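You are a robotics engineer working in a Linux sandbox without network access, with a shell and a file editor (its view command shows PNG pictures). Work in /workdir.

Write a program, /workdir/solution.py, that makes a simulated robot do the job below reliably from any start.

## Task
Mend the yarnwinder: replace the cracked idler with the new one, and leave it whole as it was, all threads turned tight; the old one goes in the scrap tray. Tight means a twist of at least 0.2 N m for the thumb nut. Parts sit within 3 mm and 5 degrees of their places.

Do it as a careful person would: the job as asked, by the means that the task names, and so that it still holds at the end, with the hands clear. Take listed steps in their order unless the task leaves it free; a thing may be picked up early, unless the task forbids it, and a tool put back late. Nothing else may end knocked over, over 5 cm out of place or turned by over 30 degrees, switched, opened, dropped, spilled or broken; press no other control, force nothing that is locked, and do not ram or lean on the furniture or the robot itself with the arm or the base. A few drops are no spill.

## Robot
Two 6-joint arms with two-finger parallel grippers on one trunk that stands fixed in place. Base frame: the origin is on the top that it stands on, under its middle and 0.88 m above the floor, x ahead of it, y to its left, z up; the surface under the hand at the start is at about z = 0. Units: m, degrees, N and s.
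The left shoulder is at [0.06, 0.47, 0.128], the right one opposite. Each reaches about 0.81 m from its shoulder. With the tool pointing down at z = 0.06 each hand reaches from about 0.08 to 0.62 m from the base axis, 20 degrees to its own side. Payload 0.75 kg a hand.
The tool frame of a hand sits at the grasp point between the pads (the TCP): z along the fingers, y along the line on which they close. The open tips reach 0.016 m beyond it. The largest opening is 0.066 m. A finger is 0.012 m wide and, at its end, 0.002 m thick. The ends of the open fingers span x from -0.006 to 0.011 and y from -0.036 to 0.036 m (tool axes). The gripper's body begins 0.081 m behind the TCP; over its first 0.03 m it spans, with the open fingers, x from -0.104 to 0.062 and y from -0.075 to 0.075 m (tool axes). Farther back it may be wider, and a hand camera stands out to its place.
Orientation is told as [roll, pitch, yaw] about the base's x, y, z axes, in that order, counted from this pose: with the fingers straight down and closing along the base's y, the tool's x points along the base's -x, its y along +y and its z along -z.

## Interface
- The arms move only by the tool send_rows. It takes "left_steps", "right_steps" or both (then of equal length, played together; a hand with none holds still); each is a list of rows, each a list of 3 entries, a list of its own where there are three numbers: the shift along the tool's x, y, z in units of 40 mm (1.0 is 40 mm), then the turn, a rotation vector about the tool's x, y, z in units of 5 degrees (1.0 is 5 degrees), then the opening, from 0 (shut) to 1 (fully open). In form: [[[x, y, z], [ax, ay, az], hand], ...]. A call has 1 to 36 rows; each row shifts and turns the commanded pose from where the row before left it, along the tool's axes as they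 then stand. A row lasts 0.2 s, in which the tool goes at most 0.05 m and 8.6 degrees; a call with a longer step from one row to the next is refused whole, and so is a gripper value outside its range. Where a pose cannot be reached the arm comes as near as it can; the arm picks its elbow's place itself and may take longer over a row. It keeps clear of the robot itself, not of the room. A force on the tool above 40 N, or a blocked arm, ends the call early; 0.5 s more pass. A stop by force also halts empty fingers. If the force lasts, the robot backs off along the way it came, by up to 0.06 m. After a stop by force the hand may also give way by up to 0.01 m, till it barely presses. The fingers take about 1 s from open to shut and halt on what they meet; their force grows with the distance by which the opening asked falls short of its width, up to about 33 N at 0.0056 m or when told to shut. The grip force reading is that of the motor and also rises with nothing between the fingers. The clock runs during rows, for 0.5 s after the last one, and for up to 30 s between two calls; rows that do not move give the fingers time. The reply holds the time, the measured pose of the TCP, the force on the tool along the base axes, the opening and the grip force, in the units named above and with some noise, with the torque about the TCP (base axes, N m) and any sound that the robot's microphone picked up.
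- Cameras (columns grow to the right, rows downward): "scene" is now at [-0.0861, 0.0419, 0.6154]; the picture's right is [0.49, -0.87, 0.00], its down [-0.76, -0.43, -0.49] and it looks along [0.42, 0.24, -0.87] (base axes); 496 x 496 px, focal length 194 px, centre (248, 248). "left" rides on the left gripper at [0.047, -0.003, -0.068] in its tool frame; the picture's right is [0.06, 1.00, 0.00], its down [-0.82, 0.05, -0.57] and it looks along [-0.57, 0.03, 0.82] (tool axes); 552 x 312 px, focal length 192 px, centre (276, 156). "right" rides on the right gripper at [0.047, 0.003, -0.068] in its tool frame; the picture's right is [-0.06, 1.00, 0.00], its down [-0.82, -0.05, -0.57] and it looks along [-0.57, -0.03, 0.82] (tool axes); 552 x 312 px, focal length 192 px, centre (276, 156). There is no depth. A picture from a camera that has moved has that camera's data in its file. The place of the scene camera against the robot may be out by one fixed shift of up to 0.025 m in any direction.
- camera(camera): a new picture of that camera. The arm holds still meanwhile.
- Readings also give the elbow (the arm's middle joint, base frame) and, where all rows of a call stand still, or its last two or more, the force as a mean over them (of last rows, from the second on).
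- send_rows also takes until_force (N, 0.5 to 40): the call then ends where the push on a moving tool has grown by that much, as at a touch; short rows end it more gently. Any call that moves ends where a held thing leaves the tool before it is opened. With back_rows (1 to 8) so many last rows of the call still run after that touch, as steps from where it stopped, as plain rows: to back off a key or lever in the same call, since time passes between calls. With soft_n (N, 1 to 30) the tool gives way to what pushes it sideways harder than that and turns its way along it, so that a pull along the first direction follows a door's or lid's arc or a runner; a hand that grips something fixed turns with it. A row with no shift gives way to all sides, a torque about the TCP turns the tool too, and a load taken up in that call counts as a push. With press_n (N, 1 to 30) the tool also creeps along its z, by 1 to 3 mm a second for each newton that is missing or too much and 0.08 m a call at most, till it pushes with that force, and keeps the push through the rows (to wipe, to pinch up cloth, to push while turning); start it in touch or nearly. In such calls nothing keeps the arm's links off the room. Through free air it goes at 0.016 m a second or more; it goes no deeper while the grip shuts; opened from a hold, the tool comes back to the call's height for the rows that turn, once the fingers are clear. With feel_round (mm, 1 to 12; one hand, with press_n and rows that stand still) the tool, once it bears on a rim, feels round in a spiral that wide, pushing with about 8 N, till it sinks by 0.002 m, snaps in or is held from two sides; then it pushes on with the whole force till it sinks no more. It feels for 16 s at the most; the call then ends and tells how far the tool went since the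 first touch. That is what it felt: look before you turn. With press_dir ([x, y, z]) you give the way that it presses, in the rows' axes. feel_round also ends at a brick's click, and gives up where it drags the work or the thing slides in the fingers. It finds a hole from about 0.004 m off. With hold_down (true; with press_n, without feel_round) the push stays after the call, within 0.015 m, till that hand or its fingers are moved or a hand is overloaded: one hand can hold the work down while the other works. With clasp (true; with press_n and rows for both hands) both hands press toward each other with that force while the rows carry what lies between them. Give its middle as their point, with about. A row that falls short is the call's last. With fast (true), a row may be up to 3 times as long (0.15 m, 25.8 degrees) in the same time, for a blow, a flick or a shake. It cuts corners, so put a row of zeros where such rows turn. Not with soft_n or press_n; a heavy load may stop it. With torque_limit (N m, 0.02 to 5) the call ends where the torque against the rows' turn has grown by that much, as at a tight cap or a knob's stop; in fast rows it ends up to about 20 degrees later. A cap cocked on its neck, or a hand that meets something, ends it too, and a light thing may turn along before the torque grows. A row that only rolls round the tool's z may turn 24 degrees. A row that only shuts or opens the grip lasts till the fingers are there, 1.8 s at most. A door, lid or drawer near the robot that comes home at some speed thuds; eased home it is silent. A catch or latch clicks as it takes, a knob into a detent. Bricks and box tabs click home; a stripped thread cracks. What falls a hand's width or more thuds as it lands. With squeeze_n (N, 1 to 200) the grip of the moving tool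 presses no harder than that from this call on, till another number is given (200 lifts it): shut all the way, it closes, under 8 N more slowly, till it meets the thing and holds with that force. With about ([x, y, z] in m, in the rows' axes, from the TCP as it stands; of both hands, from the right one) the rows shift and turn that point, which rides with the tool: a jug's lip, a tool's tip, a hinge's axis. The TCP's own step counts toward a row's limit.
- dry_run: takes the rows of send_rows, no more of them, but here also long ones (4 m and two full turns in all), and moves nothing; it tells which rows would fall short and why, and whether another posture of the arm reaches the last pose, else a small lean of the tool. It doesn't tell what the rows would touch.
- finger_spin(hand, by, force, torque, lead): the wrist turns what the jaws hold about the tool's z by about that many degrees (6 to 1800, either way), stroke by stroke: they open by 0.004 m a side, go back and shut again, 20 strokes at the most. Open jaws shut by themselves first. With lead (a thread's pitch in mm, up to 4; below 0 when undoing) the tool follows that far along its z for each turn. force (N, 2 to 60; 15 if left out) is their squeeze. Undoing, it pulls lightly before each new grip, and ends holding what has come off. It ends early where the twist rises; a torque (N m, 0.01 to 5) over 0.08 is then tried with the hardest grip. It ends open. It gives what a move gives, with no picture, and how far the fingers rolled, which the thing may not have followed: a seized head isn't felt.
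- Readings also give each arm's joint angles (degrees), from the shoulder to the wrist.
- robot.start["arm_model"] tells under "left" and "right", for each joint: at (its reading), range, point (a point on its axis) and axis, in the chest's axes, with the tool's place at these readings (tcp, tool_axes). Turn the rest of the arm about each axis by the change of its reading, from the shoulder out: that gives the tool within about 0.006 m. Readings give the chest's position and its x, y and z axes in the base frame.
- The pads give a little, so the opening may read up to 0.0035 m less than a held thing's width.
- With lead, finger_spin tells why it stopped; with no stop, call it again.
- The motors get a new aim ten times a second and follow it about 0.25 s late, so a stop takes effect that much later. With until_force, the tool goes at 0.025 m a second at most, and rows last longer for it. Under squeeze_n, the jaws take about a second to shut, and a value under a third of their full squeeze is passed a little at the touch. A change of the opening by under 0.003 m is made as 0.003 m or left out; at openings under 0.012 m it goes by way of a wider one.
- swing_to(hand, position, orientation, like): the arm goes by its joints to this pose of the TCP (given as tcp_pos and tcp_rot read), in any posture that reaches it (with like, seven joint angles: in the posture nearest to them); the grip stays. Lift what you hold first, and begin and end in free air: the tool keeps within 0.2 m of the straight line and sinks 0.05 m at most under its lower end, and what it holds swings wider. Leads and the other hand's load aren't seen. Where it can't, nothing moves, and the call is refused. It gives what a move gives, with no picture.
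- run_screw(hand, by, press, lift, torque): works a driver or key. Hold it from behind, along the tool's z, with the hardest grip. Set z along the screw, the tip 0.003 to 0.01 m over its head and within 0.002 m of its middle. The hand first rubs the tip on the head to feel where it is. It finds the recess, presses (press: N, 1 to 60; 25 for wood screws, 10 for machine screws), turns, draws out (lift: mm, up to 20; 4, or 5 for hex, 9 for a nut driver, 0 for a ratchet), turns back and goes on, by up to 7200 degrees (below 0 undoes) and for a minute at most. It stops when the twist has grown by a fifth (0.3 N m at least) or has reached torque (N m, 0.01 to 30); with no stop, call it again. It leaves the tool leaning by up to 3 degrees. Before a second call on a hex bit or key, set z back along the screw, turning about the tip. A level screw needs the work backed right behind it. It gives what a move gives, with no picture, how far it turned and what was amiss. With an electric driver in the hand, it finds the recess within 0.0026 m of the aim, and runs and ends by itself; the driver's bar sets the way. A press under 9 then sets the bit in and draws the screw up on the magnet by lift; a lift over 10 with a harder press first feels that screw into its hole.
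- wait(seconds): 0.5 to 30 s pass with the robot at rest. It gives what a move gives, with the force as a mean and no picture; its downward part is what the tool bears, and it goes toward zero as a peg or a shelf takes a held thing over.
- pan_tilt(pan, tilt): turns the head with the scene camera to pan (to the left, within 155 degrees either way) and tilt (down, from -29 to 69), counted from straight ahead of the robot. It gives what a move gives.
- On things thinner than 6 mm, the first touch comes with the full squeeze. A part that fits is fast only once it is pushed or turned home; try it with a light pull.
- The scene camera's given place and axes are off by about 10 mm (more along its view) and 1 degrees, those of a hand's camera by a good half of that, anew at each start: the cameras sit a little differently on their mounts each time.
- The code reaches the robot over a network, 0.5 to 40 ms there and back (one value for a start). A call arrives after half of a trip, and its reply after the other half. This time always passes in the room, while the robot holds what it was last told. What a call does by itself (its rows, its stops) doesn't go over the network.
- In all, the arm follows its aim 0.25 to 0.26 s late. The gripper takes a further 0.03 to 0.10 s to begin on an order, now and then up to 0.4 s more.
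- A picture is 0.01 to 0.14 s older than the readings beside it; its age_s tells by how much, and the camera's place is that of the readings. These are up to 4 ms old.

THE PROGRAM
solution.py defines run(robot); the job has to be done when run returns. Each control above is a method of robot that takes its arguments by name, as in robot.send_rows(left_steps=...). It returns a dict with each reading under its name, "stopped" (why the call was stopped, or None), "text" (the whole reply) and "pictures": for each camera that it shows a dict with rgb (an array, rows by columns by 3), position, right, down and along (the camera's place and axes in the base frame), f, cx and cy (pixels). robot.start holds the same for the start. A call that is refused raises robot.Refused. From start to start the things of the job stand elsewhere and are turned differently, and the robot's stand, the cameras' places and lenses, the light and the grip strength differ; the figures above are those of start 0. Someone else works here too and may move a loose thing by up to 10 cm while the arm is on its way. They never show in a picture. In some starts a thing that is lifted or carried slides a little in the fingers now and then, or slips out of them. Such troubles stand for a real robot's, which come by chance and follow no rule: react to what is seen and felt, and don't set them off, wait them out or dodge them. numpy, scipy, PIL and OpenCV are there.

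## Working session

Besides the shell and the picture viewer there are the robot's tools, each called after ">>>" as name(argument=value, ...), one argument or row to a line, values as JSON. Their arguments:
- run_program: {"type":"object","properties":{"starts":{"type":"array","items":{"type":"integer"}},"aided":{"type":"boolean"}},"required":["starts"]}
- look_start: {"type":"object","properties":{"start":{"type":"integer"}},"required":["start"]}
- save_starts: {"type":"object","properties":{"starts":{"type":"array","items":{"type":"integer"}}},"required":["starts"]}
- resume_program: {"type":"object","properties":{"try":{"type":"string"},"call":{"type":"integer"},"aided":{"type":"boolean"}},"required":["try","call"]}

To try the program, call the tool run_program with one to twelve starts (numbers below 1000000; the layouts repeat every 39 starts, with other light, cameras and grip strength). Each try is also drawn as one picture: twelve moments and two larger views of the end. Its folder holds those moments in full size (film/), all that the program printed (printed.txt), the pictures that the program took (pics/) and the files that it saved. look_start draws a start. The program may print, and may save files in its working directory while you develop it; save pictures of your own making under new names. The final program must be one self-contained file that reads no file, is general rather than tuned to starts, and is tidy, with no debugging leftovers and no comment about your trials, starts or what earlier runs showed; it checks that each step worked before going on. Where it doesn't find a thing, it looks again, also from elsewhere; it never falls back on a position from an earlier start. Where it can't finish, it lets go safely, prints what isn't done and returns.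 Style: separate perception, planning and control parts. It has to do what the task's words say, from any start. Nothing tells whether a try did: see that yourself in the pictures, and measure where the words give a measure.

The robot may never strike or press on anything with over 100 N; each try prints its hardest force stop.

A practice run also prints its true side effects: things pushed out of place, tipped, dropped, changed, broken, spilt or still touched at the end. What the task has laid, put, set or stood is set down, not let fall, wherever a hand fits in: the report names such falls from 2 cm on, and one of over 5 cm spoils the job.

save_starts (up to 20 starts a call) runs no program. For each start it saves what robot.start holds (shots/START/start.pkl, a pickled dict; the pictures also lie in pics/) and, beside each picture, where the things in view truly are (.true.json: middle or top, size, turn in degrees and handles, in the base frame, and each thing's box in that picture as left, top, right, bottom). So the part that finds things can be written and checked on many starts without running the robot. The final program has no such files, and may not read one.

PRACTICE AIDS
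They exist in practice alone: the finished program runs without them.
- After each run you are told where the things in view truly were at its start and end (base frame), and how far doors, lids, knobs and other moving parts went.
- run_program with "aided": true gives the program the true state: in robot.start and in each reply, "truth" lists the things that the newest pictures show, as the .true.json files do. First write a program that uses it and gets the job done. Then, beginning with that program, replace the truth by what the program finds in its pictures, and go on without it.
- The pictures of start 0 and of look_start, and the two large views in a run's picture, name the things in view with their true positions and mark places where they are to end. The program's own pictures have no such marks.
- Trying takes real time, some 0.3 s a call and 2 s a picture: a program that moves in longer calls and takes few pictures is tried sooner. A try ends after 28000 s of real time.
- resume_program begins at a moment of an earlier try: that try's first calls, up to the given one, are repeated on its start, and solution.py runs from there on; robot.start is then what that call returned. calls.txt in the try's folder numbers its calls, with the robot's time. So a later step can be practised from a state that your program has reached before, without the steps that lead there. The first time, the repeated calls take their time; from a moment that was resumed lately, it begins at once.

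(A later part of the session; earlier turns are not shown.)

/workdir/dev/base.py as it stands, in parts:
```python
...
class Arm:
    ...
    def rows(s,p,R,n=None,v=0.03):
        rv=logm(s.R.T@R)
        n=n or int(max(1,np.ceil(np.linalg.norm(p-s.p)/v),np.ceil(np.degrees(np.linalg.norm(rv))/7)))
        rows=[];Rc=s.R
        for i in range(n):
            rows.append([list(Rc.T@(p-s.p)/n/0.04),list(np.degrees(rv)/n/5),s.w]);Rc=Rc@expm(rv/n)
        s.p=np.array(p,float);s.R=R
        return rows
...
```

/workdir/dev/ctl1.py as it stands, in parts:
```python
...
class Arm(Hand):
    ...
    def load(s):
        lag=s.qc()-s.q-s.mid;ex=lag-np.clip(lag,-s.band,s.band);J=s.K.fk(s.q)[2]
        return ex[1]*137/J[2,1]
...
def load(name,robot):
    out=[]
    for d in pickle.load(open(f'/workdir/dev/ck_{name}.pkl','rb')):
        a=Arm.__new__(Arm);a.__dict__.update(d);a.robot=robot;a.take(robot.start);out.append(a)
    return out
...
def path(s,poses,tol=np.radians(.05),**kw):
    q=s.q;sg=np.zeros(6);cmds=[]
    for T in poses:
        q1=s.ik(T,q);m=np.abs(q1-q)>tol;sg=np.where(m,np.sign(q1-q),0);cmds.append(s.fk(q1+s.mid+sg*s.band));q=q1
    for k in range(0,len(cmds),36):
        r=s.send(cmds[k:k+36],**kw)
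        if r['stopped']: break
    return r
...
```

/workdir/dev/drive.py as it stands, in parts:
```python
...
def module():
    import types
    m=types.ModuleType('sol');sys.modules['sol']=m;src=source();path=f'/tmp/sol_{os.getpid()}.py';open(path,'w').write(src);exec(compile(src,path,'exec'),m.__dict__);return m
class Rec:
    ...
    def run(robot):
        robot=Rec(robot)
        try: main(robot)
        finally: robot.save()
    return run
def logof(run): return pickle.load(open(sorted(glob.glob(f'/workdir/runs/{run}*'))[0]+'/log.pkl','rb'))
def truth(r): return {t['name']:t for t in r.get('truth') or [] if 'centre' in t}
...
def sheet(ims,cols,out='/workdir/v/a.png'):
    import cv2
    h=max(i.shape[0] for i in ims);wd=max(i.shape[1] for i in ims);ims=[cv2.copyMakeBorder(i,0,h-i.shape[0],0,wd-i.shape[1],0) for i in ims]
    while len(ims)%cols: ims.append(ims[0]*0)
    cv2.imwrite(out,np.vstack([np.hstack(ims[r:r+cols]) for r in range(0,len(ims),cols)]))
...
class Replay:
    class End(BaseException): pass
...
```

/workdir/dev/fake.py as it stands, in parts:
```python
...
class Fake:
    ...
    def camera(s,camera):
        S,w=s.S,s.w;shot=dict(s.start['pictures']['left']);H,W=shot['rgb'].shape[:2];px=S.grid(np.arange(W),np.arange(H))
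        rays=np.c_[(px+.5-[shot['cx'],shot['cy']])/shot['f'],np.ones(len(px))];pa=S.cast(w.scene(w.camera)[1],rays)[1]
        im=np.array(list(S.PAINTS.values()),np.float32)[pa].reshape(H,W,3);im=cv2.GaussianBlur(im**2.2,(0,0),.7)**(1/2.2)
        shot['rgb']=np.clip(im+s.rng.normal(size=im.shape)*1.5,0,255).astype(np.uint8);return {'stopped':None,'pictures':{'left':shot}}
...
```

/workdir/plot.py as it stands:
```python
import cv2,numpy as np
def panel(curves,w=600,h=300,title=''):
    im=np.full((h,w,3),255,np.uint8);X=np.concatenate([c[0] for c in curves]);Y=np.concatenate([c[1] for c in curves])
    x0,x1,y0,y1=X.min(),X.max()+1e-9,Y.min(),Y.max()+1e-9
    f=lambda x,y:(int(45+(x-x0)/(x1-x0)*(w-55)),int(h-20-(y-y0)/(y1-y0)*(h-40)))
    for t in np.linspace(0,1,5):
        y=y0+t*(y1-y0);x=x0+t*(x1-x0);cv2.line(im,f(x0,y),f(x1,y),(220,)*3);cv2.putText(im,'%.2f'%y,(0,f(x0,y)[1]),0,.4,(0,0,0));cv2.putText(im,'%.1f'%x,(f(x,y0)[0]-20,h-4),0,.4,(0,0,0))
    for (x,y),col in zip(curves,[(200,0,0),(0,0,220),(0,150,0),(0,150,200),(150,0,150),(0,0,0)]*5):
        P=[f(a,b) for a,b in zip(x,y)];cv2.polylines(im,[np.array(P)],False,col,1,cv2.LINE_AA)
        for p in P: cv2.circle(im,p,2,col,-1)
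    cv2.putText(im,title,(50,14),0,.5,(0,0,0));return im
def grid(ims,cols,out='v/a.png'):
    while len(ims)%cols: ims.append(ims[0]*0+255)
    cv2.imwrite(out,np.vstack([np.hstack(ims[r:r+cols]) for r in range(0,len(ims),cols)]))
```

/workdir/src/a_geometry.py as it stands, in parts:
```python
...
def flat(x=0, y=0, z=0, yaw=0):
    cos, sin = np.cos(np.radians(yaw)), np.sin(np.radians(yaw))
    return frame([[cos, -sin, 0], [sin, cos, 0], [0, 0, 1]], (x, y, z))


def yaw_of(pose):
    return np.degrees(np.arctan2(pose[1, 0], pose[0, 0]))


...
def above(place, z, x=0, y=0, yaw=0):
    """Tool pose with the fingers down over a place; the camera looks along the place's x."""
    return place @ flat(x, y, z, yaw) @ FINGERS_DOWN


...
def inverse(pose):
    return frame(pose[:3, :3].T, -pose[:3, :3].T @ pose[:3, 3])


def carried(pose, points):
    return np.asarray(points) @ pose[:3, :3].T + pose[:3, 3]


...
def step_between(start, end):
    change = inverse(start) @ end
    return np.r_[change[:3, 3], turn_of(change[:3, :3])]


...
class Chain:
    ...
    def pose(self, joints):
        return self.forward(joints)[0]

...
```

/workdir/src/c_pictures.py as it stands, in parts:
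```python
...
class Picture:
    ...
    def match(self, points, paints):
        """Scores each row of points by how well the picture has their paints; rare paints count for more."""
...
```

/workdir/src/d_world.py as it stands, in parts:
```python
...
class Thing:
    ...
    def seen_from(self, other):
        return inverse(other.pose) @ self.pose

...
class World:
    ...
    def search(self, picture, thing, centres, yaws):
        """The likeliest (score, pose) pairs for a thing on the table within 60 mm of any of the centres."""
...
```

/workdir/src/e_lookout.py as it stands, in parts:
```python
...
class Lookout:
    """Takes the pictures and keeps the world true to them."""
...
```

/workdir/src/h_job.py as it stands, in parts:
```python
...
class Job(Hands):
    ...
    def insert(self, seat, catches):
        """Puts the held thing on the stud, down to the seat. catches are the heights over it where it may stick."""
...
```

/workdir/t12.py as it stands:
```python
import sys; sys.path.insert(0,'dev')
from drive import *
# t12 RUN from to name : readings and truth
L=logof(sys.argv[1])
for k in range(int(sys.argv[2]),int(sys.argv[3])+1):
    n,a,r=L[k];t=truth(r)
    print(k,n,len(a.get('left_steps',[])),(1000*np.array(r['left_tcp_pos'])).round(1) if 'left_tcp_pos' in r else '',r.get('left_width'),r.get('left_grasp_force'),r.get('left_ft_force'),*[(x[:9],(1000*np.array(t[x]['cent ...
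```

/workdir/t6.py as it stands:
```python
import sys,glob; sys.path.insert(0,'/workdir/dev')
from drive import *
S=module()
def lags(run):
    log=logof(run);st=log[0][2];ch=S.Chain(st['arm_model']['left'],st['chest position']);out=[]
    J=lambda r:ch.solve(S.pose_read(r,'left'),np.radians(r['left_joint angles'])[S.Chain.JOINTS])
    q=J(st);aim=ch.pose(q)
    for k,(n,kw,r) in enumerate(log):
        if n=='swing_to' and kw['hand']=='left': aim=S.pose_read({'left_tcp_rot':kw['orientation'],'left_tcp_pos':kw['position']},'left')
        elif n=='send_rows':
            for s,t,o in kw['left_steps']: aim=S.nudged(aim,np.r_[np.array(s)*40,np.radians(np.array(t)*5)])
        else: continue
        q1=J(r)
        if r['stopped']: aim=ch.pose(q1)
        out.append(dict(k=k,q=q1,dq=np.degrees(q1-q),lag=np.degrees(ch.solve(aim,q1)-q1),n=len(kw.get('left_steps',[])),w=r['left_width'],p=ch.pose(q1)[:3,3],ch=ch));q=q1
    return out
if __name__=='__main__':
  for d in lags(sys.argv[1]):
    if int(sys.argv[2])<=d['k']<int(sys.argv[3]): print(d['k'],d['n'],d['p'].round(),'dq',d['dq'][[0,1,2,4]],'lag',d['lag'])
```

View /workdir/v/a.png

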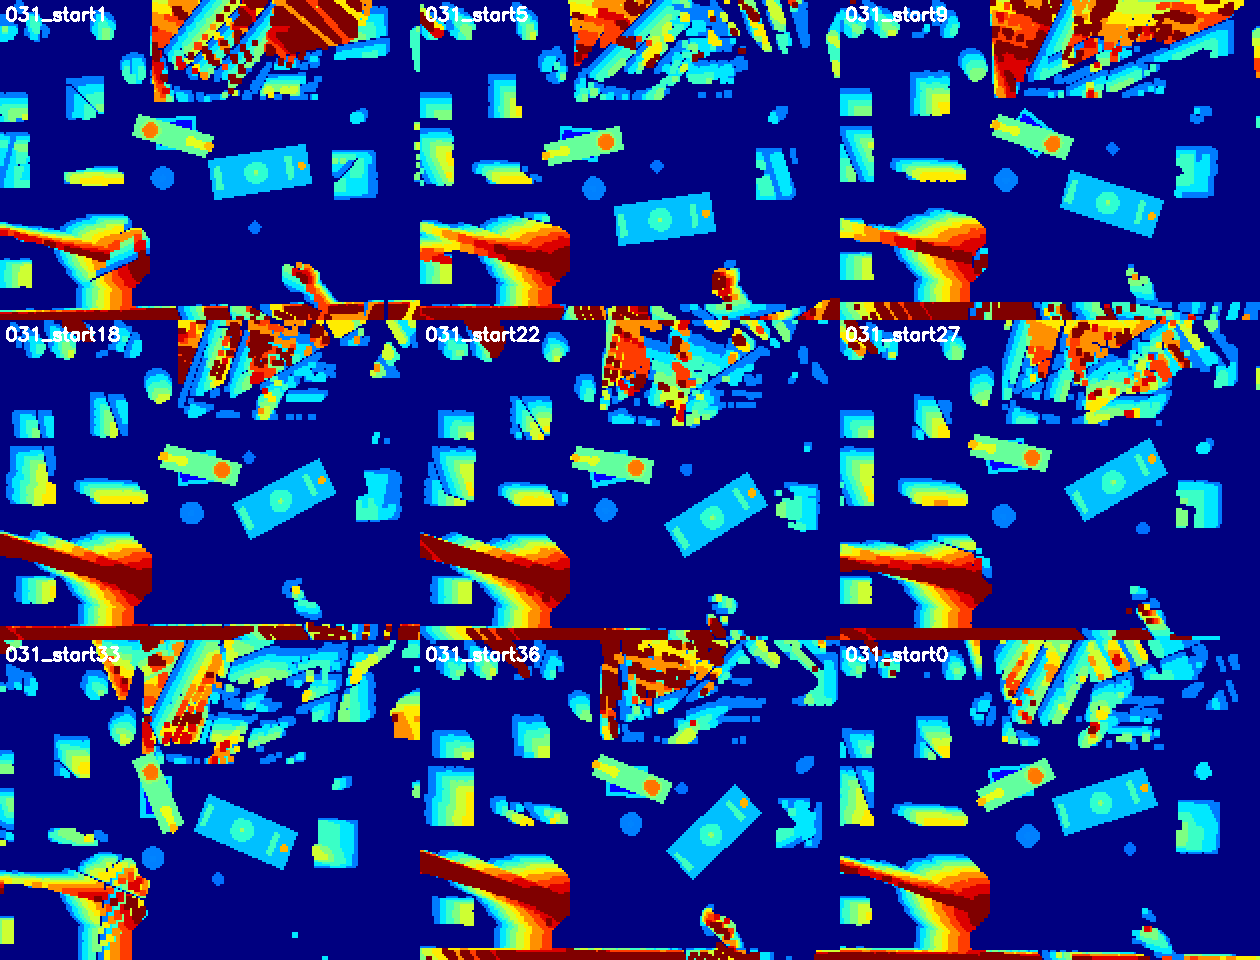

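```bash
cd /workdir; python3 - <<'E'
import sys; sys.path.insert(0,'dev')
from drive import *
L=logof('031_start0')
for k in (281,282,284,285,301,323):
    print(k,L[k][0],L[k][2]['text'][:330].replace('\n',' | '),'\n')
import collections,re
c=collections.Counter()
for d in sorted(glob.glob('runs/031_*')):
    for n,a,r in pickle.load(open(d+'/log.pkl','rb'))[1:]:
        if n!='camera':
            for line in r['text'].split('\n'):
                if not re.match(r'^(left|right|clock|chest|head)',line): c[re.sub(r'-?[\d.]+','#',line)[:200]]+=1
for k,v in c.most_common(20): print(v,k)
E
python3 t12.py 031_start0 266 276 "thumb nut" | cut -c1-150; python3 t5.py 031_start14 k | tail -3;  cat t5.py
```

```text
281 send_rows clock: 476.7 | left_tcp_pos: [0.0967, 0.0094, 0.0473] | left_tcp_rot: [-2.7, -2.9, -97.8] | left_ft_force: [-0.3, 15.9, 0.8] | left_torque: [0.39, 0.07, 0.05] | left_width: 0.0659 | left_grasp_force: 0.1 | left_joint angles: [84.0, 25.5, 0.0, 89.5, 3.7, 62.9, -15.5] | left_elbow: [0.0789, 0.288, 0.3728] | right_tcp_pos: [0.3004, -0.4701, 0.3257] |  

282 send_rows clock: 477.4 | left_tcp_pos: [0.0962, 0.0072, 0.0448] | left_tcp_rot: [-2.7, -3.1, -97.8] | left_ft_force: [1.2, -2.5, 6.3] | left_torque: [0.39, -0.06, -0.08] | left_width: 0.0659 | left_grasp_force: 0.0 | left_joint angles: [84.1, 25.8, 0.0, 89.4, 3.8, 62.4, -15.5] | left_elbow: [0.0789, 0.2867, 0.3719] | left hand out of reach, approached as f 

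284 send_rows clock: 478.5 | left_tcp_pos: [0.0963, 0.0077, 0.0431] | left_tcp_rot: [-2.6, -3.0, -97.8] | left_ft_force: [2.2, -4.2, 5.8] | left_torque: [0.37, 0.16, -0.03] | left_width: 0.0659 | left_grasp_force: 0.2 | left_joint angles: [84.1, 25.9, 0.0, 89.6, 3.7, 62.2, -15.5] | left_elbow: [0.079, 0.2859, 0.372] | right_tcp_pos: [0.3004, -0.4701, 0.3257] | r 

285 send_rows clock: 479.4 | left_tcp_pos: [0.0964, 0.0093, 0.0408] | left_tcp_rot: [-2.8, -2.5, -97.8] | left_ft_force: [-0.2, -0.5, 5.3] | left_torque: [0.42, 0.08, -0.03] | left_width: 0.0659 | left_grasp_force: 0.1 | left_joint angles: [84.1, 26.2, 0.0, 89.6, 3.7, 62.5, -15.5] | left_elbow: [0.0791, 0.2851, 0.3709] | right_tcp_pos: [0.3004, -0.4701, 0.3257 

301 send_rows clock: 496.0 | left_tcp_pos: [0.0951, 0.0125, 0.0536] | left_tcp_rot: [-3.1, -1.6, -98.0] | left_ft_force: [-0.2, -1.7, 3.7] | left_torque: [-0.09, 0.02, -0.02] | left_width: 0.0659 | left_grasp_force: 0.0 | left_joint angles: [84.1, 25.2, 0.0, 88.7, 3.7, 65.5, -15.5] | left_elbow: [0.0792, 0.2889, 0.3739] | right_tcp_pos: [0.3004, -0.4701, 0.325 

323 send_rows clock: 519.2 | left_tcp_pos: [0.0938, 0.0299, 0.0498] | left_tcp_rot: [-4.4, 3.2, -98.4] | left_ft_force: [0.7, 0.7, 4.3] | left_torque: [0.36, 0.08, -0.03] | left_width: 0.0659 | left_grasp_force: 0.1 | left_joint angles: [84.1, 25.5, 0.0, 89.1, 3.7, 69.7, -15.6] | left_elbow: [0.079, 0.2881, 0.373] | right_tcp_pos: [0.3004, -0.4701, 0.3257] | rig 

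266 camera 0  None None None ('thumb nut', [190.0, 27.0, 7.0], 32.0)
267 camera 0  None None None ('thumb nut', [190.0, 27.0, 7.0], 32.0)
268 send_rows 15 [177.4  18.7 166.9] 0.0659 0.1 [-5.3, 17.9, -6.1] ('thumb nut', [190.0, 27.0, 7.0], 32.0)
269 send_rows 4 [175.9  19.5 122.4] 0.0659 0.2 [0.2, -3.1, 5.9] ('thumb nut', [190.0, 27.0, 7.0], 32.0)
270 camera 0  None None None ('thumb nut', [190.0, 27.0, 7.0], 32.0)
271 send_rows 4 [176.   19.6 121.6] 0.0659 0.1 [0.2, -1.7, 6.4] ('thumb nut', [190.0, 27.0, 7.0], 32.0)
272 send_rows 6 [184.5  21.9  47.9] 0.0659 0.1 [0.9, -3.8, 6.5] ('thumb nut', [109.0, 18.0, 7.0], 29.0)
273 camera 0  None None None ('thumb nut', [108.0, 17.0, 7.0], 29.0)
274 send_rows 4 [182.1  22.4  74.1] 0.0659 0.2 [-0.2, 1.5, -8.9] ('thumb nut', [105.0, 17.0, 7.0], 29.0)
275 send_rows 5 [181.3  19.6 122.4] 0.0659 0.1 [-1.3, 1.2, -9.4] ('thumb nut', [105.0, 17.0, 7.0], 29.0)
276 camera 0  None None None ('thumb nut', [105.0, 17.0, 7.0], 29.0)
[224] the base is not where it was
[233] the base is not where it was
[234] Stopped, because it went wrong again and again. Not done: refit works, set crank, refit nut, scrap old idler, set crank
import sys; sys.path.insert(0,'dev')
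from drive import *
import os;os.makedirs('/tmp/rp',exist_ok=True)
S=module();log=logof(sys.argv[1]);os.chdir('/tmp/rp');r=Rec(Replay(log));trace(S,r,'/tmp/rp/trace.txt')
if len(sys.argv)>2: S.KEEP=[]
try: S.run(r)
except Replay.End as e: print(e)
finally:
    if S.KEEP: pickle.dump(S.KEEP,open('/tmp/rp/keep.pkl','wb'))
```

```bash
cd /workdir; python3 - <<'E'
import sys; sys.path.insert(0,'dev')
from drive import *
L=logof('031_start0')
for k in (282,301,323):
    print(k,[x for x in L[k][2]['text'].split('\n') if 'reach' in x],L[k][2]['stopped'])
print(list(L[282][2].keys()))
print(L[0][2]['arm_model']['left'])
K=dict(pickle.load(open('/tmp/rp/keep.pkl','rb')))
sheet([K[k] for k in (180,184,186,196)],2)
E
```

```text
282 ["left hand out of reach, approached as far as the arm can: row 1 (row 1: the arm would meet the robot's body; short by 0.006 m and 0.0 degrees)"] None
301 [] None
323 [] None
['stopped', 'text', 'clock', 'left_tcp_pos', 'left_tcp_rot', 'left_ft_force', 'left_torque', 'left_width', 'left_grasp_force', 'left_joint angles', 'left_elbow', 'left hand out of reach, approached as far as the arm can', 'right_tcp_pos', 'right_tcp_rot', 'right_ft_force', 'right_torque', 'right_width', 'right_grasp_force', 'right_joint angles', 'right_elbow', "left joints allow a turn about the tool's z of", 'chest position', 'chest axes', 'head pan, tilt', 'truth', 'pictures']
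{'at': [18.33, -8.49, 0.01, 91.73, -0.04, 97.36, 18.2], 'range': [[-175.0, 175.0], [-104.0, 70.0], [0.0, 0.0], [2.0, 178.0], [-175.0, 175.0], [-105.0, 126.0], [-175.0, 175.0]], 'point': [[0.06, 0.47, -0.048], [0.06, 0.47, 0.0], [0.06, 0.47, 0.0], [0.0738, 0.4654, 0.3055], [0.2624, 0.403, 0.3291], [0.3566, 0.3718, 0.3409], [0.3556, 0.3722, 0.2362]], 'axis': [[0.0, 0.0, -1.0], [0.3144, 0.9493, 0.0], [0.0, 0.0, 0.0], [0.3144, 0.9493, 0.0], [-0.9427, 0.3122, -0.1179], [0.3143, 0.9493, 0.0007], [0.0095, -0.0038, 0.9999]], 'slides': [False, False, False, False, False, False, False], 'tcp': [0.3548, 0.3725, 0.1412], 'tool_axes': [[-1.0, 0.0012, 0.0088], [0.0013, 1.0, 0.0038], [-0.0088, 0.0038, -1.0]]}
```

View /workdir/v/a.png

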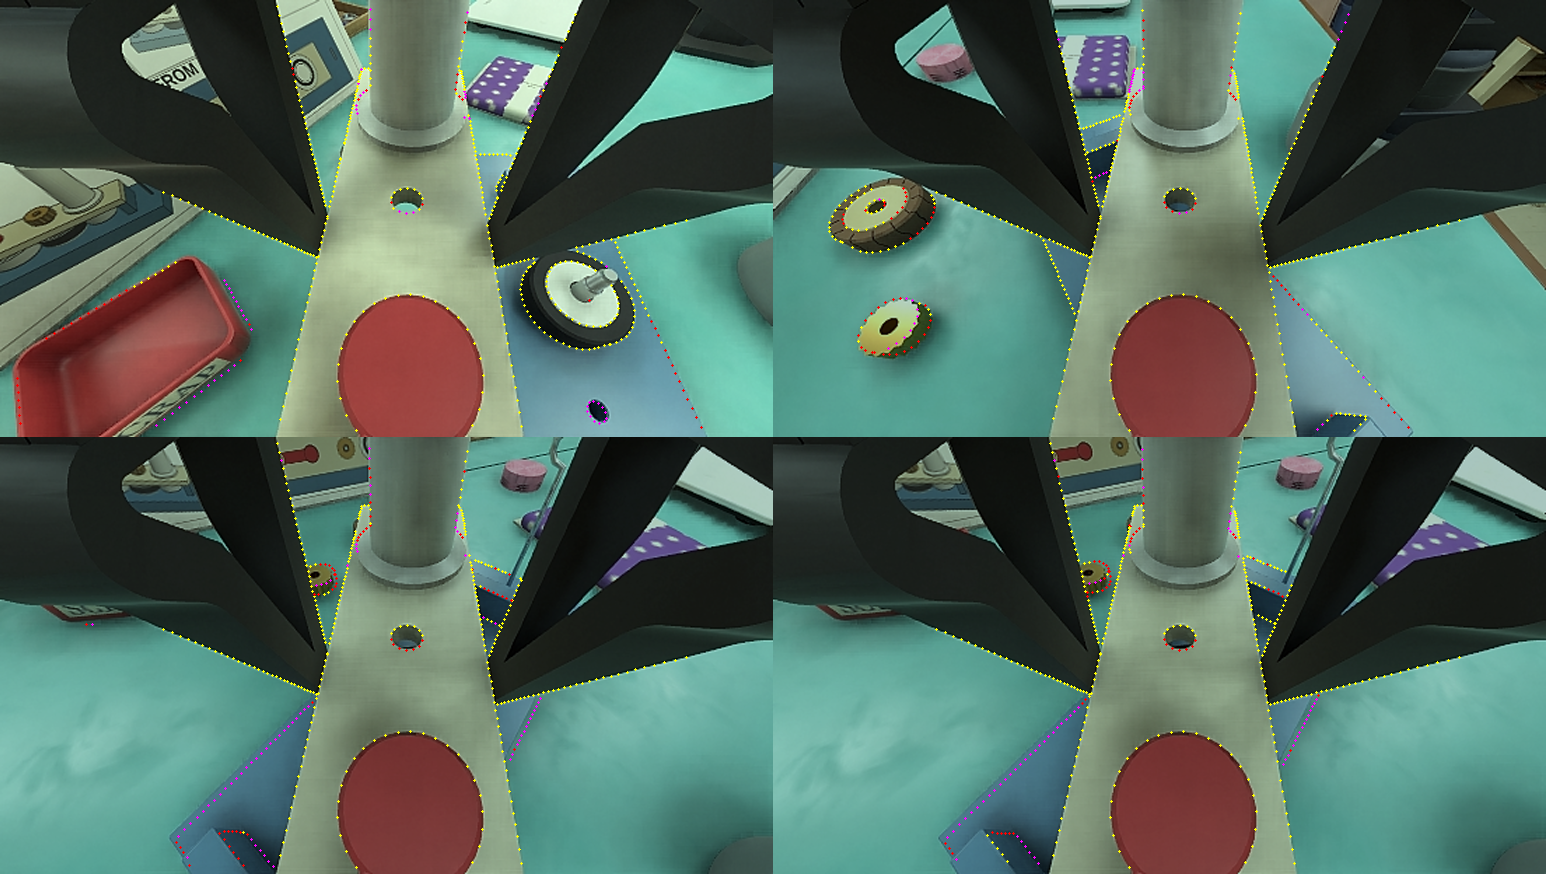

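```bash
cd /workdir; cat > t14.py <<'E'
import sys; sys.path.insert(0,'dev')
from drive import *
import os;os.makedirs('/tmp/rp',exist_ok=True)
S=module();log=logof(sys.argv[1]);a,b=int(sys.argv[2]),int(sys.argv[3]);os.chdir('/tmp/rp');r=Rec(Replay(log))
cf=S.Lookout.confirm
def confirm(self,pic,thing,slack):
    res=cf(self,pic,thing,slack);k=len(r.log)-1;w=self.world
    if k>b: raise Replay.End('done')
    if k>=a:
        t=truth(log[k][2]);B=t.get('yarnwinder base');C=t.get('wheel cover')
        if B and C:
            Bp=S.flat(*np.array(B['centre'][:2])*1000,0,B['yaw']);tr=S.carried(S.inverse(Bp),np.array(C['centre'])*1000)+(10.5,0,0)
            es=S.carried(w.cover.seen_from(w.base),(-5.5,0,50.5))
            rd=w.chain.pose(w.joints)
            print(k,res,'true',tr,'est',es,'diff',es-tr,'yaw',C['yaw']-B['yaw'],round(S.yaw_of(w.cover.seen_from(w.base)),1),'err',np.degrees(w.joint_error),'cam',S.step_between(S.CAMERA_MOUNT,w.camera.local)*[1,1,1,57,57,57])
    return res
S.Lookout.confirm=confirm
try: S.run(r)
except Replay.End as e: print(e)
E
export OMP_NUM_THREADS=1; (python3 t14.py 031_start14 160 216 > /tmp/o0 & python3 t14.py 031_start0 180 264 >/tmp/o5; wait); cat /tmp/o0 /tmp/o5; python3 t14.py 031_start31 170 204; python3 - <<'E'
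import sys; sys.path.insert(0,'/workdir/dev')
from drive import *
print(truth(logof('031_start14')[184][2])['wheel cover'])
E
```

```text
162 True true [-33.7  241.45  49.  ] est [-35.7  241.1   48.61] diff [-2.01 -0.35 -0.39] yaw -25.0 -24.6 err [ 0.77  0.27 -0.38 -0.13  1.78 -0.73] cam [ 6.3   0.84  1.41  0.76  0.33 -0.34]
165 True true [-33.7  241.45  49.  ] est [-37.1  240.94  48.82] diff [-3.4  -0.51 -0.18] yaw -25.0 -24.6 err [ 0.78  0.27 -0.3  -0.17  1.73 -0.78] cam [ 6.3   0.83  1.42  0.76  0.33 -0.34]
168 True true [-33.7  241.45  49.  ] est [-36.6  240.7   48.78] diff [-2.9  -0.75 -0.22] yaw -25.0 -24.6 err [ 0.77  0.24 -0.3  -0.17  1.71 -0.78] cam [ 6.3   0.83  1.42  0.76  0.33 -0.34]
172 True true [-33.7  241.45  49.  ] est [-36.22 240.51  48.7 ] diff [-2.52 -0.94 -0.3 ] yaw -25.0 -24.6 err [ 0.74  0.21 -0.3  -0.16  1.68 -0.77] cam [ 6.29  0.83  1.42  0.76  0.33 -0.34]
180 True true [ -2.69 101.15 112.  ] est [ -4.61 100.96 111.87] diff [-1.91 -0.19 -0.13] yaw -1.0 0.2 err [ 0.77  0.23 -0.32 -0.31  1.71 -0.85] cam [ 6.29  0.83  1.42  0.76  0.34 -0.34]
184 True true [-7.12 -2.53 78.  ] est [-7.61 -3.46 78.18] diff [-0.49 -0.93  0.18] yaw -36.0 -35.3 err [ 0.73  0.04 -0.09 -0.27  1.88 -0.72] cam [ 6.29  0.83  1.42  0.76  0.33 -0.34]
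186 False true [-7.59  4.67 77.  ] est [-8.45  5.65 77.61] diff [-0.86  0.98  0.61] yaw 34.0 34.0 err [ 0.73  0.04 -0.09 -0.27  1.88 -0.72] cam [ 6.29  0.83  1.42  0.76  0.33 -0.34]
the base is not where it was
189 True true [ -3.69  99.42 112.  ] est [ -5.35  98.36 112.38] diff [-1.66 -1.05  0.38] yaw 0.0 0.4 err [ 0.73  0.04 -0.12 -0.27  1.83 -0.7 ] cam [ 6.29  0.83  1.42  0.76  0.33 -0.34]
194 True true [-7.62 -3.39 75.  ] est [-7.61 -3.48 75.56] diff [ 0.02 -0.09  0.56] yaw -35.0 -34.8 err [ 0.69 -0.01  0.   -0.26  1.9  -0.84] cam [ 6.29  0.83  1.42  0.76  0.33 -0.34]
196 False true [-7.59  4.67 75.  ] est [-7.61  6.14 75.01] diff [-0.02  1.47  0.01] yaw 34.0 34.3 err [ 0.69 -0.01  0.   -0.26  1.9  -0.84] cam [ 6.29  0.83  1.42  0.76  0.33 -0.34]
the base is not where it was
199 True true [ -2.33  99.78 113.  ] est [ -3.74  99.53 113.33] diff [-1.41 -0.26  0.33] yaw 0.0 0.3 err [ 0.68 -0.01 -0.03 -0.25  1.84 -0.8 ] cam [ 6.29  0.83  1.42  0.76  0.33 -0.34]
204 True true [-7.26 -4.76 77.  ] est [-7.25 -4.94 77.15] diff [ 0.01 -0.18  0.15] yaw -36.0 -35.1 err [ 0.68 -0.04  0.01 -0.25  1.88 -0.81] cam [ 6.29  0.83  1.42  0.76  0.33 -0.34]
206 False true [-7.22  3.3  75.  ] est [-7.77  4.73 75.86] diff [-0.55  1.43  0.86] yaw 34.0 34.2 err [ 0.68 -0.04  0.01 -0.25  1.88 -0.81] cam [ 6.29  0.83  1.42  0.76  0.33 -0.34]
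the base is not where it was
209 True true [ -5.06  99.05 111.  ] est [ -5.96  98.89 110.67] diff [-0.9  -0.16 -0.33] yaw 0.0 0.3 err [ 0.67 -0.04 -0.   -0.26  1.84 -0.78] cam [ 6.29  0.83  1.42  0.76  0.33 -0.34]
213 True true [-7.62 -3.39 77.  ] est [-7.73 -4.07 77.64] diff [-0.1  -0.68  0.64] yaw -35.0 -34.9 err [ 0.66 -0.07  0.06 -0.24  1.88 -0.79] cam [ 6.29  0.83  1.42  0.76  0.33 -0.34]
215 False true [-7.59  4.67 76.  ] est [-8.71  5.73 76.12] diff [-1.12  1.06  0.12] yaw 34.0 34.7 err [ 0.66 -0.07  0.06 -0.24  1.88 -0.79] cam [ 6.29  0.83  1.42  0.76  0.33 -0.34]
the base is not where it was
done
180 True true [-181.99  112.45   49.  ] est [-185.38  110.3    49.42] diff [-3.39 -2.15  0.42] yaw 7.0 7.3 err [ 2.26  0.44 -0.25 -3.89  1.6  -0.11] cam [-2.31  1.62 -1.8   0.29 -0.01 -0.03]
183 True true [-181.99  112.45   49.  ] est [-184.42  110.42   49.08] diff [-2.43 -2.03  0.08] yaw 7.0 7.3 err [ 2.26  0.32 -0.31 -3.86  1.64 -0.08] cam [-2.31  1.62 -1.81  0.29 -0.01 -0.03]
187 True true [-181.99  112.45   49.  ] est [-183.52  110.42   48.94] diff [-1.54 -2.03 -0.06] yaw 7.0 7.3 err [ 2.24  0.25 -0.23 -3.86  1.6  -0.07] cam [-2.31  1.62 -1.82  0.29 -0.01 -0.03]
196 True true [ -2.06 101.22 107.  ] est [ -0.66 101.17 106.61] diff [ 1.4  -0.05 -0.39] yaw 0.0 -0.5 err [ 2.27  0.45 -0.24 -4.05  1.49 -0.01] cam [-2.31  1.62 -1.82  0.29 -0.01 -0.03]
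200 True true [-8.38 -4.54 78.  ] est [-7.73 -4.31 78.49] diff [0.65 0.23 0.49] yaw -34.0 -34.1 err [ 2.19  0.3  -0.03 -4.05  1.61  0.6 ] cam [-2.31  1.62 -1.82  0.29 -0.01 -0.03]
202 False true [-9.61  3.43 77.  ] est [-8.77  5.21 77.41] diff [0.84 1.77 0.41] yaw 35.0 35.3 err [ 2.19  0.3  -0.03 -4.05  1.61  0.6 ] cam [-2.31  1.62 -1.82  0.29 -0.01 -0.03]
the base is not where it was
205 True true [ -5.58 100.43 116.  ] est [ -4.84 100.62 114.94] diff [ 0.74  0.19 -1.06] yaw 0.0 -0.3 err [ 2.2   0.29 -0.01 -4.1   1.55  0.63] cam [-2.31  1.62 -1.82  0.29 -0.01 -0.03]
211 True true [-9.31 -4.18 76.  ] est [-7.89 -4.48 76.61] diff [ 1.42 -0.31  0.61] yaw -34.0 -33.9 err [ 2.12  0.26  0.07 -4.09  1.63  0.61] cam [-2.31  1.62 -1.82  0.29 -0.01 -0.03]
213 False true [-9.03  2.14 76.  ] est [-7.46  4.02 75.94] diff [ 1.57  1.88 -0.06] yaw 35.0 35.2 err [ 2.12  0.26  0.07 -4.09  1.63  0.61] cam [-2.31  1.62 -1.82  0.29 -0.01 -0.03]
the base is not where it was
216 True true [ -1.84  99.   113.  ] est [ -0.82  99.12 112.57] diff [ 1.02  0.12 -0.43] yaw 0.0 -0.5 err [ 2.12  0.24  0.07 -4.11  1.59  0.63] cam [-2.31  1.62 -1.82  0.29 -0.01 -0.03]
221 True true [-9.31 -4.18 76.  ] est [-8.2  -4.03 76.54] diff [1.11 0.15 0.54] yaw -34.0 -34.1 err [ 2.04  0.14  0.18 -4.13  1.66  0.78] cam [-2.31  1.62 -1.82  0.29 -0.01 -0.03]
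223 False true [-10.54   3.79  73.  ] est [-9.85  5.61 73.87] diff [0.69 1.82 0.87] yaw 35.0 35.4 err [ 2.04  0.14  0.18 -4.13  1.66  0.78] cam [-2.31  1.62 -1.82  0.29 -0.01 -0.03]
the base is not where it was
226 True true [ -5.93  99.5  111.  ] est [ -4.7   99.23 110.91] diff [ 1.23 -0.27 -0.09] yaw 0.0 -0.4 err [ 2.05  0.13  0.18 -4.14  1.62  0.8 ] cam [-2.31  1.62 -1.82  0.29 -0.01 -0.03]
231 True true [-8.95 -3.24 76.  ] est [-8.26 -3.6  76.32] diff [ 0.7  -0.36  0.32] yaw -34.0 -33.7 err [ 1.99  0.07  0.25 -4.15  1.65  0.72] cam [-2.31  1.62 -1.82  0.29 -0.01 -0.03]
233 False true [-9.61  3.43 75.  ] est [-8.71  5.76 75.93] diff [0.89 2.33 0.93] yaw 35.0 35.4 err [ 1.99  0.07  0.25 -4.15  1.65  0.72] cam [-2.31  1.62 -1.82  0.29 -0.01 -0.03]
the base is not where it was
236 True true [  -8.67 -102.97  108.  ] est [  -7.32 -105.43  109.12] diff [ 1.35 -2.46  1.12] yaw 0.0 1.1 err [ 1.97  0.12  0.33 -3.93  1.53  0.63] cam [-2.31  1.62 -1.82  0.29 -0.01 -0.03]
241 True true [-7.3  -1.73 76.  ] est [-7.09 -1.44 76.29] diff [0.21 0.29 0.29] yaw -36.0 -35.3 err [ 1.67  0.45 -0.13 -3.74  1.34  0.87] cam [-2.31  1.64 -1.82  0.3  -0.02 -0.03]
243 False true [-7.02  4.58 76.  ] est [-7.34  6.79 75.4 ] diff [-0.32  2.21 -0.6 ] yaw 34.0 34.1 err [ 1.67  0.45 -0.13 -3.74  1.34  0.87] cam [-2.31  1.64 -1.82  0.3  -0.02 -0.03]
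the base is not where it was
246 True true [ -4.43  97.85 113.  ] est [ -4.5   98.2  112.74] diff [-0.07  0.35 -0.26] yaw -1.0 -0.5 err [ 1.68  0.45 -0.14 -3.75  1.34  0.86] cam [-2.31  1.64 -1.82  0.3  -0.02 -0.03]
251 True true [-7.45 -4.89 76.  ] est [-7.27 -4.47 75.74] diff [ 0.17  0.43 -0.26] yaw -35.0 -34.5 err [ 1.6   0.38 -0.1  -3.76  1.38  0.79] cam [-2.31  1.64 -1.82  0.3  -0.02 -0.03]
253 True true [-8.67  3.07 75.  ] est [-8.58  3.51 74.89] diff [ 0.09  0.43 -0.11] yaw 35.0 35.1 err [ 1.63  0.39 -0.11 -3.76  1.35  0.68] cam [-2.3   1.65 -1.83  0.31 -0.02 -0.03]
263 True true [-6.59  0.13 51.  ] est [-5.47  0.54 50.51] diff [ 1.12  0.41 -0.49] yaw 0.0 0.2 err [ 1.62  0.42 -0.1  -3.89  1.3   0.73] cam [-2.3   1.65 -1.83  0.31 -0.02 -0.03]
done
172 True true [-10.37 253.28  49.  ] est [-14.04 254.64  48.78] diff [-3.66  1.37 -0.22] yaw -32.0 -31.7 err [ 0.28  0.1   0.03 -1.62 -1.33  0.62] cam [ 0.25 -2.31  3.63  0.26  0.4  -0.41]
175 True true [-10.37 253.28  49.  ] est [-13.55 254.23  48.62] diff [-3.18  0.95 -0.38] yaw -32.0 -31.7 err [ 0.28  0.04  0.   -1.62 -1.34  0.62] cam [ 0.25 -2.31  3.63  0.26  0.4  -0.41]
178 True true [-10.37 253.28  49.  ] est [-13.52 254.18  48.59] diff [-3.15  0.9  -0.41] yaw -32.0 -31.8 err [ 0.27  0.08 -0.03 -1.61 -1.35  0.63] cam [ 0.24 -2.31  3.63  0.25  0.4  -0.41]
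186 True true [ -2.22 100.73 112.  ] est [ -2.33 101.18 111.65] diff [-0.11  0.45 -0.35] yaw 0.0 -0.3 err [ 0.29  0.09 -0.04 -1.73 -1.3   0.62] cam [ 0.24 -2.31  3.63  0.25  0.4  -0.41]
191 True true [-8.51 -2.79 75.  ] est [-7.77 -2.78 75.13] diff [0.74 0.01 0.13] yaw -34.0 -34.4 err [ 0.18 -0.05  0.21 -1.69 -1.15  0.44] cam [ 0.24 -2.31  3.63  0.25  0.4  -0.41]
193 True true [-8.8   5.69 74.  ] est [-8.58  6.35 74.29] diff [0.22 0.66 0.29] yaw 35.0 35.3 err [ 0.23 -0.05  0.28 -1.72 -1.53  0.64] cam [ 0.25 -2.29  3.62  0.27  0.4  -0.41]
203 True true [-5.78  0.14 51.  ] est [-5.35  0.45 50.37] diff [ 0.43  0.32 -0.63] yaw 0.0 -0.1 err [ 0.23  0.03  0.2  -1.77 -1.52  0.66] cam [ 0.25 -2.3   3.62  0.26  0.4  -0.41]
done
{'name': 'wheel cover', 'centre': [0.154, 0.114, 0.078], 'size': [0.192, 0.054, 0.009], 'yaw': -96.0, 'tilt': 0, 'foot_top_z': [0.073, 0.083]}
```

```bash
cd /workdir; for d in runs/031_*; do grep "look base" $d/trace.txt | sed -n 2,4p | sed 's/.*ag \(.*\) tcp.*/\1/' | tr '\n' ' '; echo; done; for d in runs/031_*; do grep "look base" $d/trace.txt | sed -n 8,13p | sed 's/.*d \(.*\) tcp \[\(.*\)\] nut \([0-9.]*\).*/\2 \3/' | awk '{printf "(%s %s %s) ", $1,$2,$6}' ; echo; done; cat t8.py | head -50; cat t9.py | head -30
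```

```text
[0.72] d [2.2 0.1 7.6 2.8] [0.75] d [-0.2  0.8 -0.3  0.2] [0.74] d [-0.2 -1.8  0.3 -0.5] 
[0.81] d [-0.5  2.   0.4 -0. ] [0.75] d [-0.  -2.   0.3 -0. ] [0.76] d [ 0.6  1.5 -0.5  0.1] 
[0.82] d [-0.7  1.7 -0.2  0. ] [0.72] d [-0.2 -2.3  0.2 -0. ] [0.76] d [ 0.6 -0.4  0.6  0. ] 
[0.8] d [-1.3  4.2  0.1  1. ] [0.79] d [-1.6  0.5 -0.3 -0. ] [0.76] d [ 0.3 -1.8  0.5 -0.1] 

[0.76] d [ 1.4 -2.6  1.7  2.1] [0.81] d [ 1.   2.3  0.7 -0.1] [0.76] d [-0.1 -1.6  0.2  0. ] 
[0.82] d [-1.1  2.1  0.3 -0. ] [0.79] d [-0.1 -2.   0.4 -0. ] [0.79] d [ 0.2  0.4 -0.8 -0. ] 
[0.8] d [-0.7  1.7 -0.3  0. ] [0.76] d [-0.2 -2.1  0.2 -0. ] [0.75] d [ 0.2 -1.1 -0.  -0. ] 
[0.76] d [ 0.   2.6 -0.3  0.2] [0.83] d [-0.  -2.2  0.5 -0.2] [0.73] d [ 0.1  0.9 -0.8  0.1] 
[0.77] d [-0.6 -1.5 -0.9 -0.5] [0.84] d [ 0.5  1.4 -0.1 -0.1] [0.79] d [ 0.4 -1.7  0.4 -0. ] 
[0.8] d [-0.9  0.7  0.   0. ] [0.81] d [-0.  -2.2  0.3  0. ] [0.73] d [ 0.2  2.  -1.1  0.1] 
[0.81] d [-3.   0.9 -2.5  1.1] [0.81] d [-0.6 -0.2 -0.2 -0.1] [0.78] d [-0.3 -1.7  0.3  0.1] 
(-1.1 -0.2 55.02) (1.6 0.6 56.57) (1.5 1.7 57.85) (1.4 0.4 59.13) (1.8 1.3 60.73) (0.7 0.8 61.80) 
(1.2 0.8 56.34) (0.8 0.2 58.31) (2.2 0.7 59.46) (0.7 -0.4 60.73) (0.5 -0. 62.10) (1.5 0.3 62.80) 
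(-0.5 -0.1 56.21) (-0.1 -0. 57.60) (-0.2 0.5 58.93) (-0.2 0.1 60.34) (0.4 -0. 61.69) (1. -0.6 63.16) 
(-0.4 -0.2 55.05) (0. -0. 56.43) (1. -0. 57.94) (0.3 0.6 58.98) (0.3 0.4 60.48) (1.2 0.6 62.06) 

(-0.8 -0.3 54.98) (-0.2 0. 56.12) (0.5 0.4 57.26) (0.9 0.4 58.29) (0.4 0.3 59.57) (0.7 0.2 60.69) 
(0.5 0.9 56.60) (0.2 0.4 57.72) (0.7 1.4 58.97) (0.7 0.3 60.34) (1. 0.1 61.86) (0.3 0.6 62.71) 
(0.8 -0.7 56.38) (0.9 -0.4 57.70) (0.2 -1.4 59.17) (0.1 0. 60.57) (0.5 -0.2 61.92) (0.8 -0.6 63.06) 
(0. 0.8 56.66) (0.1 0.6 58.62) (-0.4 1.2 60.07) (0.7 0.9 61.25) (0.1 0.5 62.55) (-0.2 1. 63.27) 
(-2. 0.7 55.01) (-0.7 0.5 56.49) (-3.1 0.1 57.83) (-1.3 0.5 59.12) (-1.1 0.7 60.42) (-0.8 0.5 61.97) 
(1.1 0.1 56.63) (0.9 0. 57.91) (0.5 1.1 59.48) (1.2 0.4 60.81) (0.8 1. 62.17) (0.7 1.4 63.29) 
(-0.8 -0.9 55.06) (0.7 0.4 56.82) (1. 0.3 58.34) (0.4 0.2 59.61) (1. 0.2 60.68) (0.4 1. 62.18) 
from t6 import *
from plot import *
o,C=track('008');o=o[3:143]
q=np.array([x[1] for x in o]);l=np.array([x[2] for x in o]);t=np.arange(len(o))
K=Kin(pickle.load(open('shots/0/start.pkl','rb'))['arm_model']['left'])
m=slice(60,100);L=l[m]-l[m].mean(0);print(np.corrcoef(L.T).round(2));print(L.std(0))
D=np.diff(L,axis=0);print(np.corrcoef(D.T).round(2));print(D.std(0))
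E=[]
for x in o:
    p,R,J=K.fk(np.radians(x[1]));u=p[:2]-[.06,.47];u/=np.linalg.norm(u);B=np.array([[u[0],u[1],0],[-u[1],u[0],0],[0,0,1]]);e=J@np.radians(x[2]);E.append(np.r_[B@e[:3]*1000,np.degrees(B@e[3:])])
print((np.kron(np.eye(2),B)@J*np.r_[[17.45]*3,[1]*3][:,None]).round(2))
E=np.array(E);print(E[m].std(0))
grid([panel([(t,E[:,j])],w=800,h=260,title='rad tan z rrad rtan rz'.split()[j]) for j in range(6)],2)
import sys; sys.path.insert(0,'dev')
from ctl1 import *
log=pickle.load(open('runs/026_start0/log.pkl','rb'))
a,=load('h',type('R',(),dict(start=log[0][2]))());W=flat(.298,.108,0,np.radians(-69));C=a.C
for i,(n,kw,r) in enumerate(log[1:],1):
    if n=='send_rows':
        for d,rv,w in kw['left_steps']: C=nudge(C,np.r_[np.array(d)*.04,np.radians(rv)*5])
        a.take(r);a.C=C;T=inv(W)@a.pose()
        ex=[l for l in r['text'].split('\n') if not l.startswith(('left','right','clock','chest','head'))]
        if i>132: print(i,len(kw['left_steps']),(T[:3,3]*1000).round(1),rpy_of(T[:3,:3]).round(1)[2],'lag',a.lagd()[[0,1,2,5]],r['left_torque'][2],r['left_width'],r['left_grasp_force'],*ex)
```

```bash
cd /workdir; cp solution.py dev/wrapper.py; cat > solution.py <<'E'
import sys; sys.path.insert(0,'/workdir/dev')
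from drive import *
import re
S=module()
def run(robot):
    j=S.Job(robot);a=j.arm
    for z in (20,100,220):
      for d in (90,45,0,-30):
        out=[]
        for yaw in (-180,-135,-90,-45,0):
            u=np.array([np.cos(np.radians(d)),np.sin(np.radians(d))])
            P=[S.above(S.flat(250,200,0,-90),200),S.above(S.flat(*(220*u),0,yaw),z)]+[S.above(S.flat(*(r*u),0,yaw),z) for r in range(210,20,-10)]
            cur=a.aim;rows=[]
            for p in P:
                s=S.step_between(cur,p);cur=p;rows.append([(s[:3]/40).tolist(),(np.degrees(s[3:])/5).tolist(),1])
            t=robot.dry_run(left_steps=rows)['text'];m=re.search(r'row (\d+): ([^;]*)',t)
            if z==20 and d==90 and yaw==-90: print(t[:400])
            out.append(f"{yaw}:{240-10*int(m.group(1))}{m.group(2)[-5:]}" if m else f'{yaw}:ok')
        print(z,d,out)
E
```

```text
(no output)
```

>>> run_program(
  starts=[0],
  aided=true,
)

```text
start 0: the program ran to its end; ended at 1 s after 60 calls; force stops 0; side effects: none; picture: runs/032_start0/film.png
truly, at the start (base frame, m): yarnwinder base middle [0.306, 0.093, 0.059], turned -69.0 degrees; drive wheel middle [0.282, 0.155, 0.043], turned -69.0 degrees; new idler middle [0.215, 0.28, 0.008], turned -80.0 degrees; wheel cover middle [0.3, 0.108, 0.051], turned -69.0 degrees; thumb nut middle [0.302, 0.103, 0.062], turned -69.0 degrees; winder crank middle [0.274, 0.176, 0.087], turned -69.0 degrees; winding cone middle [0.319, 0.06, 0.099], turned -69.0 degrees; cracked idler middle [0.302, 0.103, 0.035], turned -69.0 degrees; scrap tray top [0.348, 0.327, 0.004], turned -82.0 degrees; scrap tray middle [0.348, 0.327, 0.014], turned -82.0 degrees; bag sealer plug middle [0.393, -0.57, 0.085], turned -90.0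 degrees; stapler arm middle [0.25, 0.499, 0.041], turned to -0.0 degrees (shut 0.0, open 9.0); paste pot middle [0.51, 0.4, 0.015], turned -90.0 degrees; stapler middle [0.25, 0.5, 0.016], turned -90.0 degrees; mount board card middle [0.45, 0.52, 0.002], turned -90.0 degrees; kitchen scale tare button middle [0.214, -0.425, 0.019], slid to -0.0 (shut 0.0, open 0.002)
truly, at the end (base frame, m): yarnwinder base middle [0.306, 0.093, 0.059], turned -69.0 degrees; drive wheel middle [0.282, 0.155, 0.043], turned -69.0 degrees; new idler middle [0.215, 0.28, 0.008], turned -80.0 degrees; wheel cover middle [0.3, 0.108, 0.051], turned -69.0 degrees; thumb nut middle [0.302, 0.103, 0.062], turned -69.0 degrees; winder crank middle [0.274, 0.176, 0.087], turned -69.0 degrees; winding cone middle [0.319, 0.06, 0.099], turned -69.0 degrees; cracked idler middle [0.302, 0.103, 0.035], turned -69.0 degrees; scrap tray top [0.348, 0.327, 0.004], turned -82.0 degrees; scrap tray middle [0.348, 0.327, 0.014], turned -82.0 degrees; bag sealer plug middle [0.393, -0.57, 0.085], turned -90.0 degrees; stapler arm middle [0.25, 0.499, 0.041], turned to -0.0 degrees (shut 0.0, open 9.0); paste pot middle [0.51, 0.4, 0.015], turned -90.0 degrees; stapler middle [0.25, 0.5, 0.016], turned -90.0 degrees; mount board card middle [0.45, 0.52, 0.002], turned -90.0 degrees; kitchen scale tare button middle [0.214, -0.425, 0.019], slid to -0.0 (shut 0.0, open 0.002)
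truly, parts that move: stapler arm turns from 0 (shut) to 9 (open) degrees: -0 at the start, -0 to -0 on the way, -0 at the end; kitchen scale tare button slides from 0 (shut) to 2 (open) mm: -0 at the start, -0 to -0 on the way, -0 at the end
left hand would fall short: row 11, 12, 13, 14, 15, 16, 17, 18, 19, 20, 21 (row 11: the arm would meet the robot's body; short by 0.005 m and 0.0 degrees; no clear posture reaches the last pose from here)
20 90 ['-180:100 body', '-135:90 body', '-90:130 body', '-45:90 body', '0:100 body']
20 45 ['-180:90 body', '-135:120 body', '-90:90 body', '-45:100 body', '0:90 body']
20 0 ['-180:110 body', '-135:90 body', '-90:100 body', '-45:90 body', '0:70 body']
20 -30 ['-180:80 body', '-135:100 body', '-90:100 body', '-45:70 body', '0:70 body']
100 90 ['-180:80 body', '-135:100 body', '-90:110 body', '-45:80 body', '0:80 body']
100 45 ['-180:60 body', '-135:90 body', '-90:60 body', '-45:70 body', '0:50 body']
100 0 ['-180:90 body', '-135:50 body', '-90:60 body', '-45:50 body', '0:40 body']
100 -30 ['-180:220tched', '-135:220tched', '-90:220tched', '-45:220tched', '0:220tched']
220 90 ['-180:40 body', '-135:100 body', '-90:40 body', '-45:60 body', '0:ok']
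220 45 ['-180:50 body', '-135:ok', '-90:30 body', '-45:30 body', '0:ok']
220 0 ['-180:50 body', '-135:ok', '-90:ok', '-45:ok', '0:ok']
220 -30 ['-180:220tched', '-135:220tched', '-90:220tched', '-45:220tched', '0:220tched']
```

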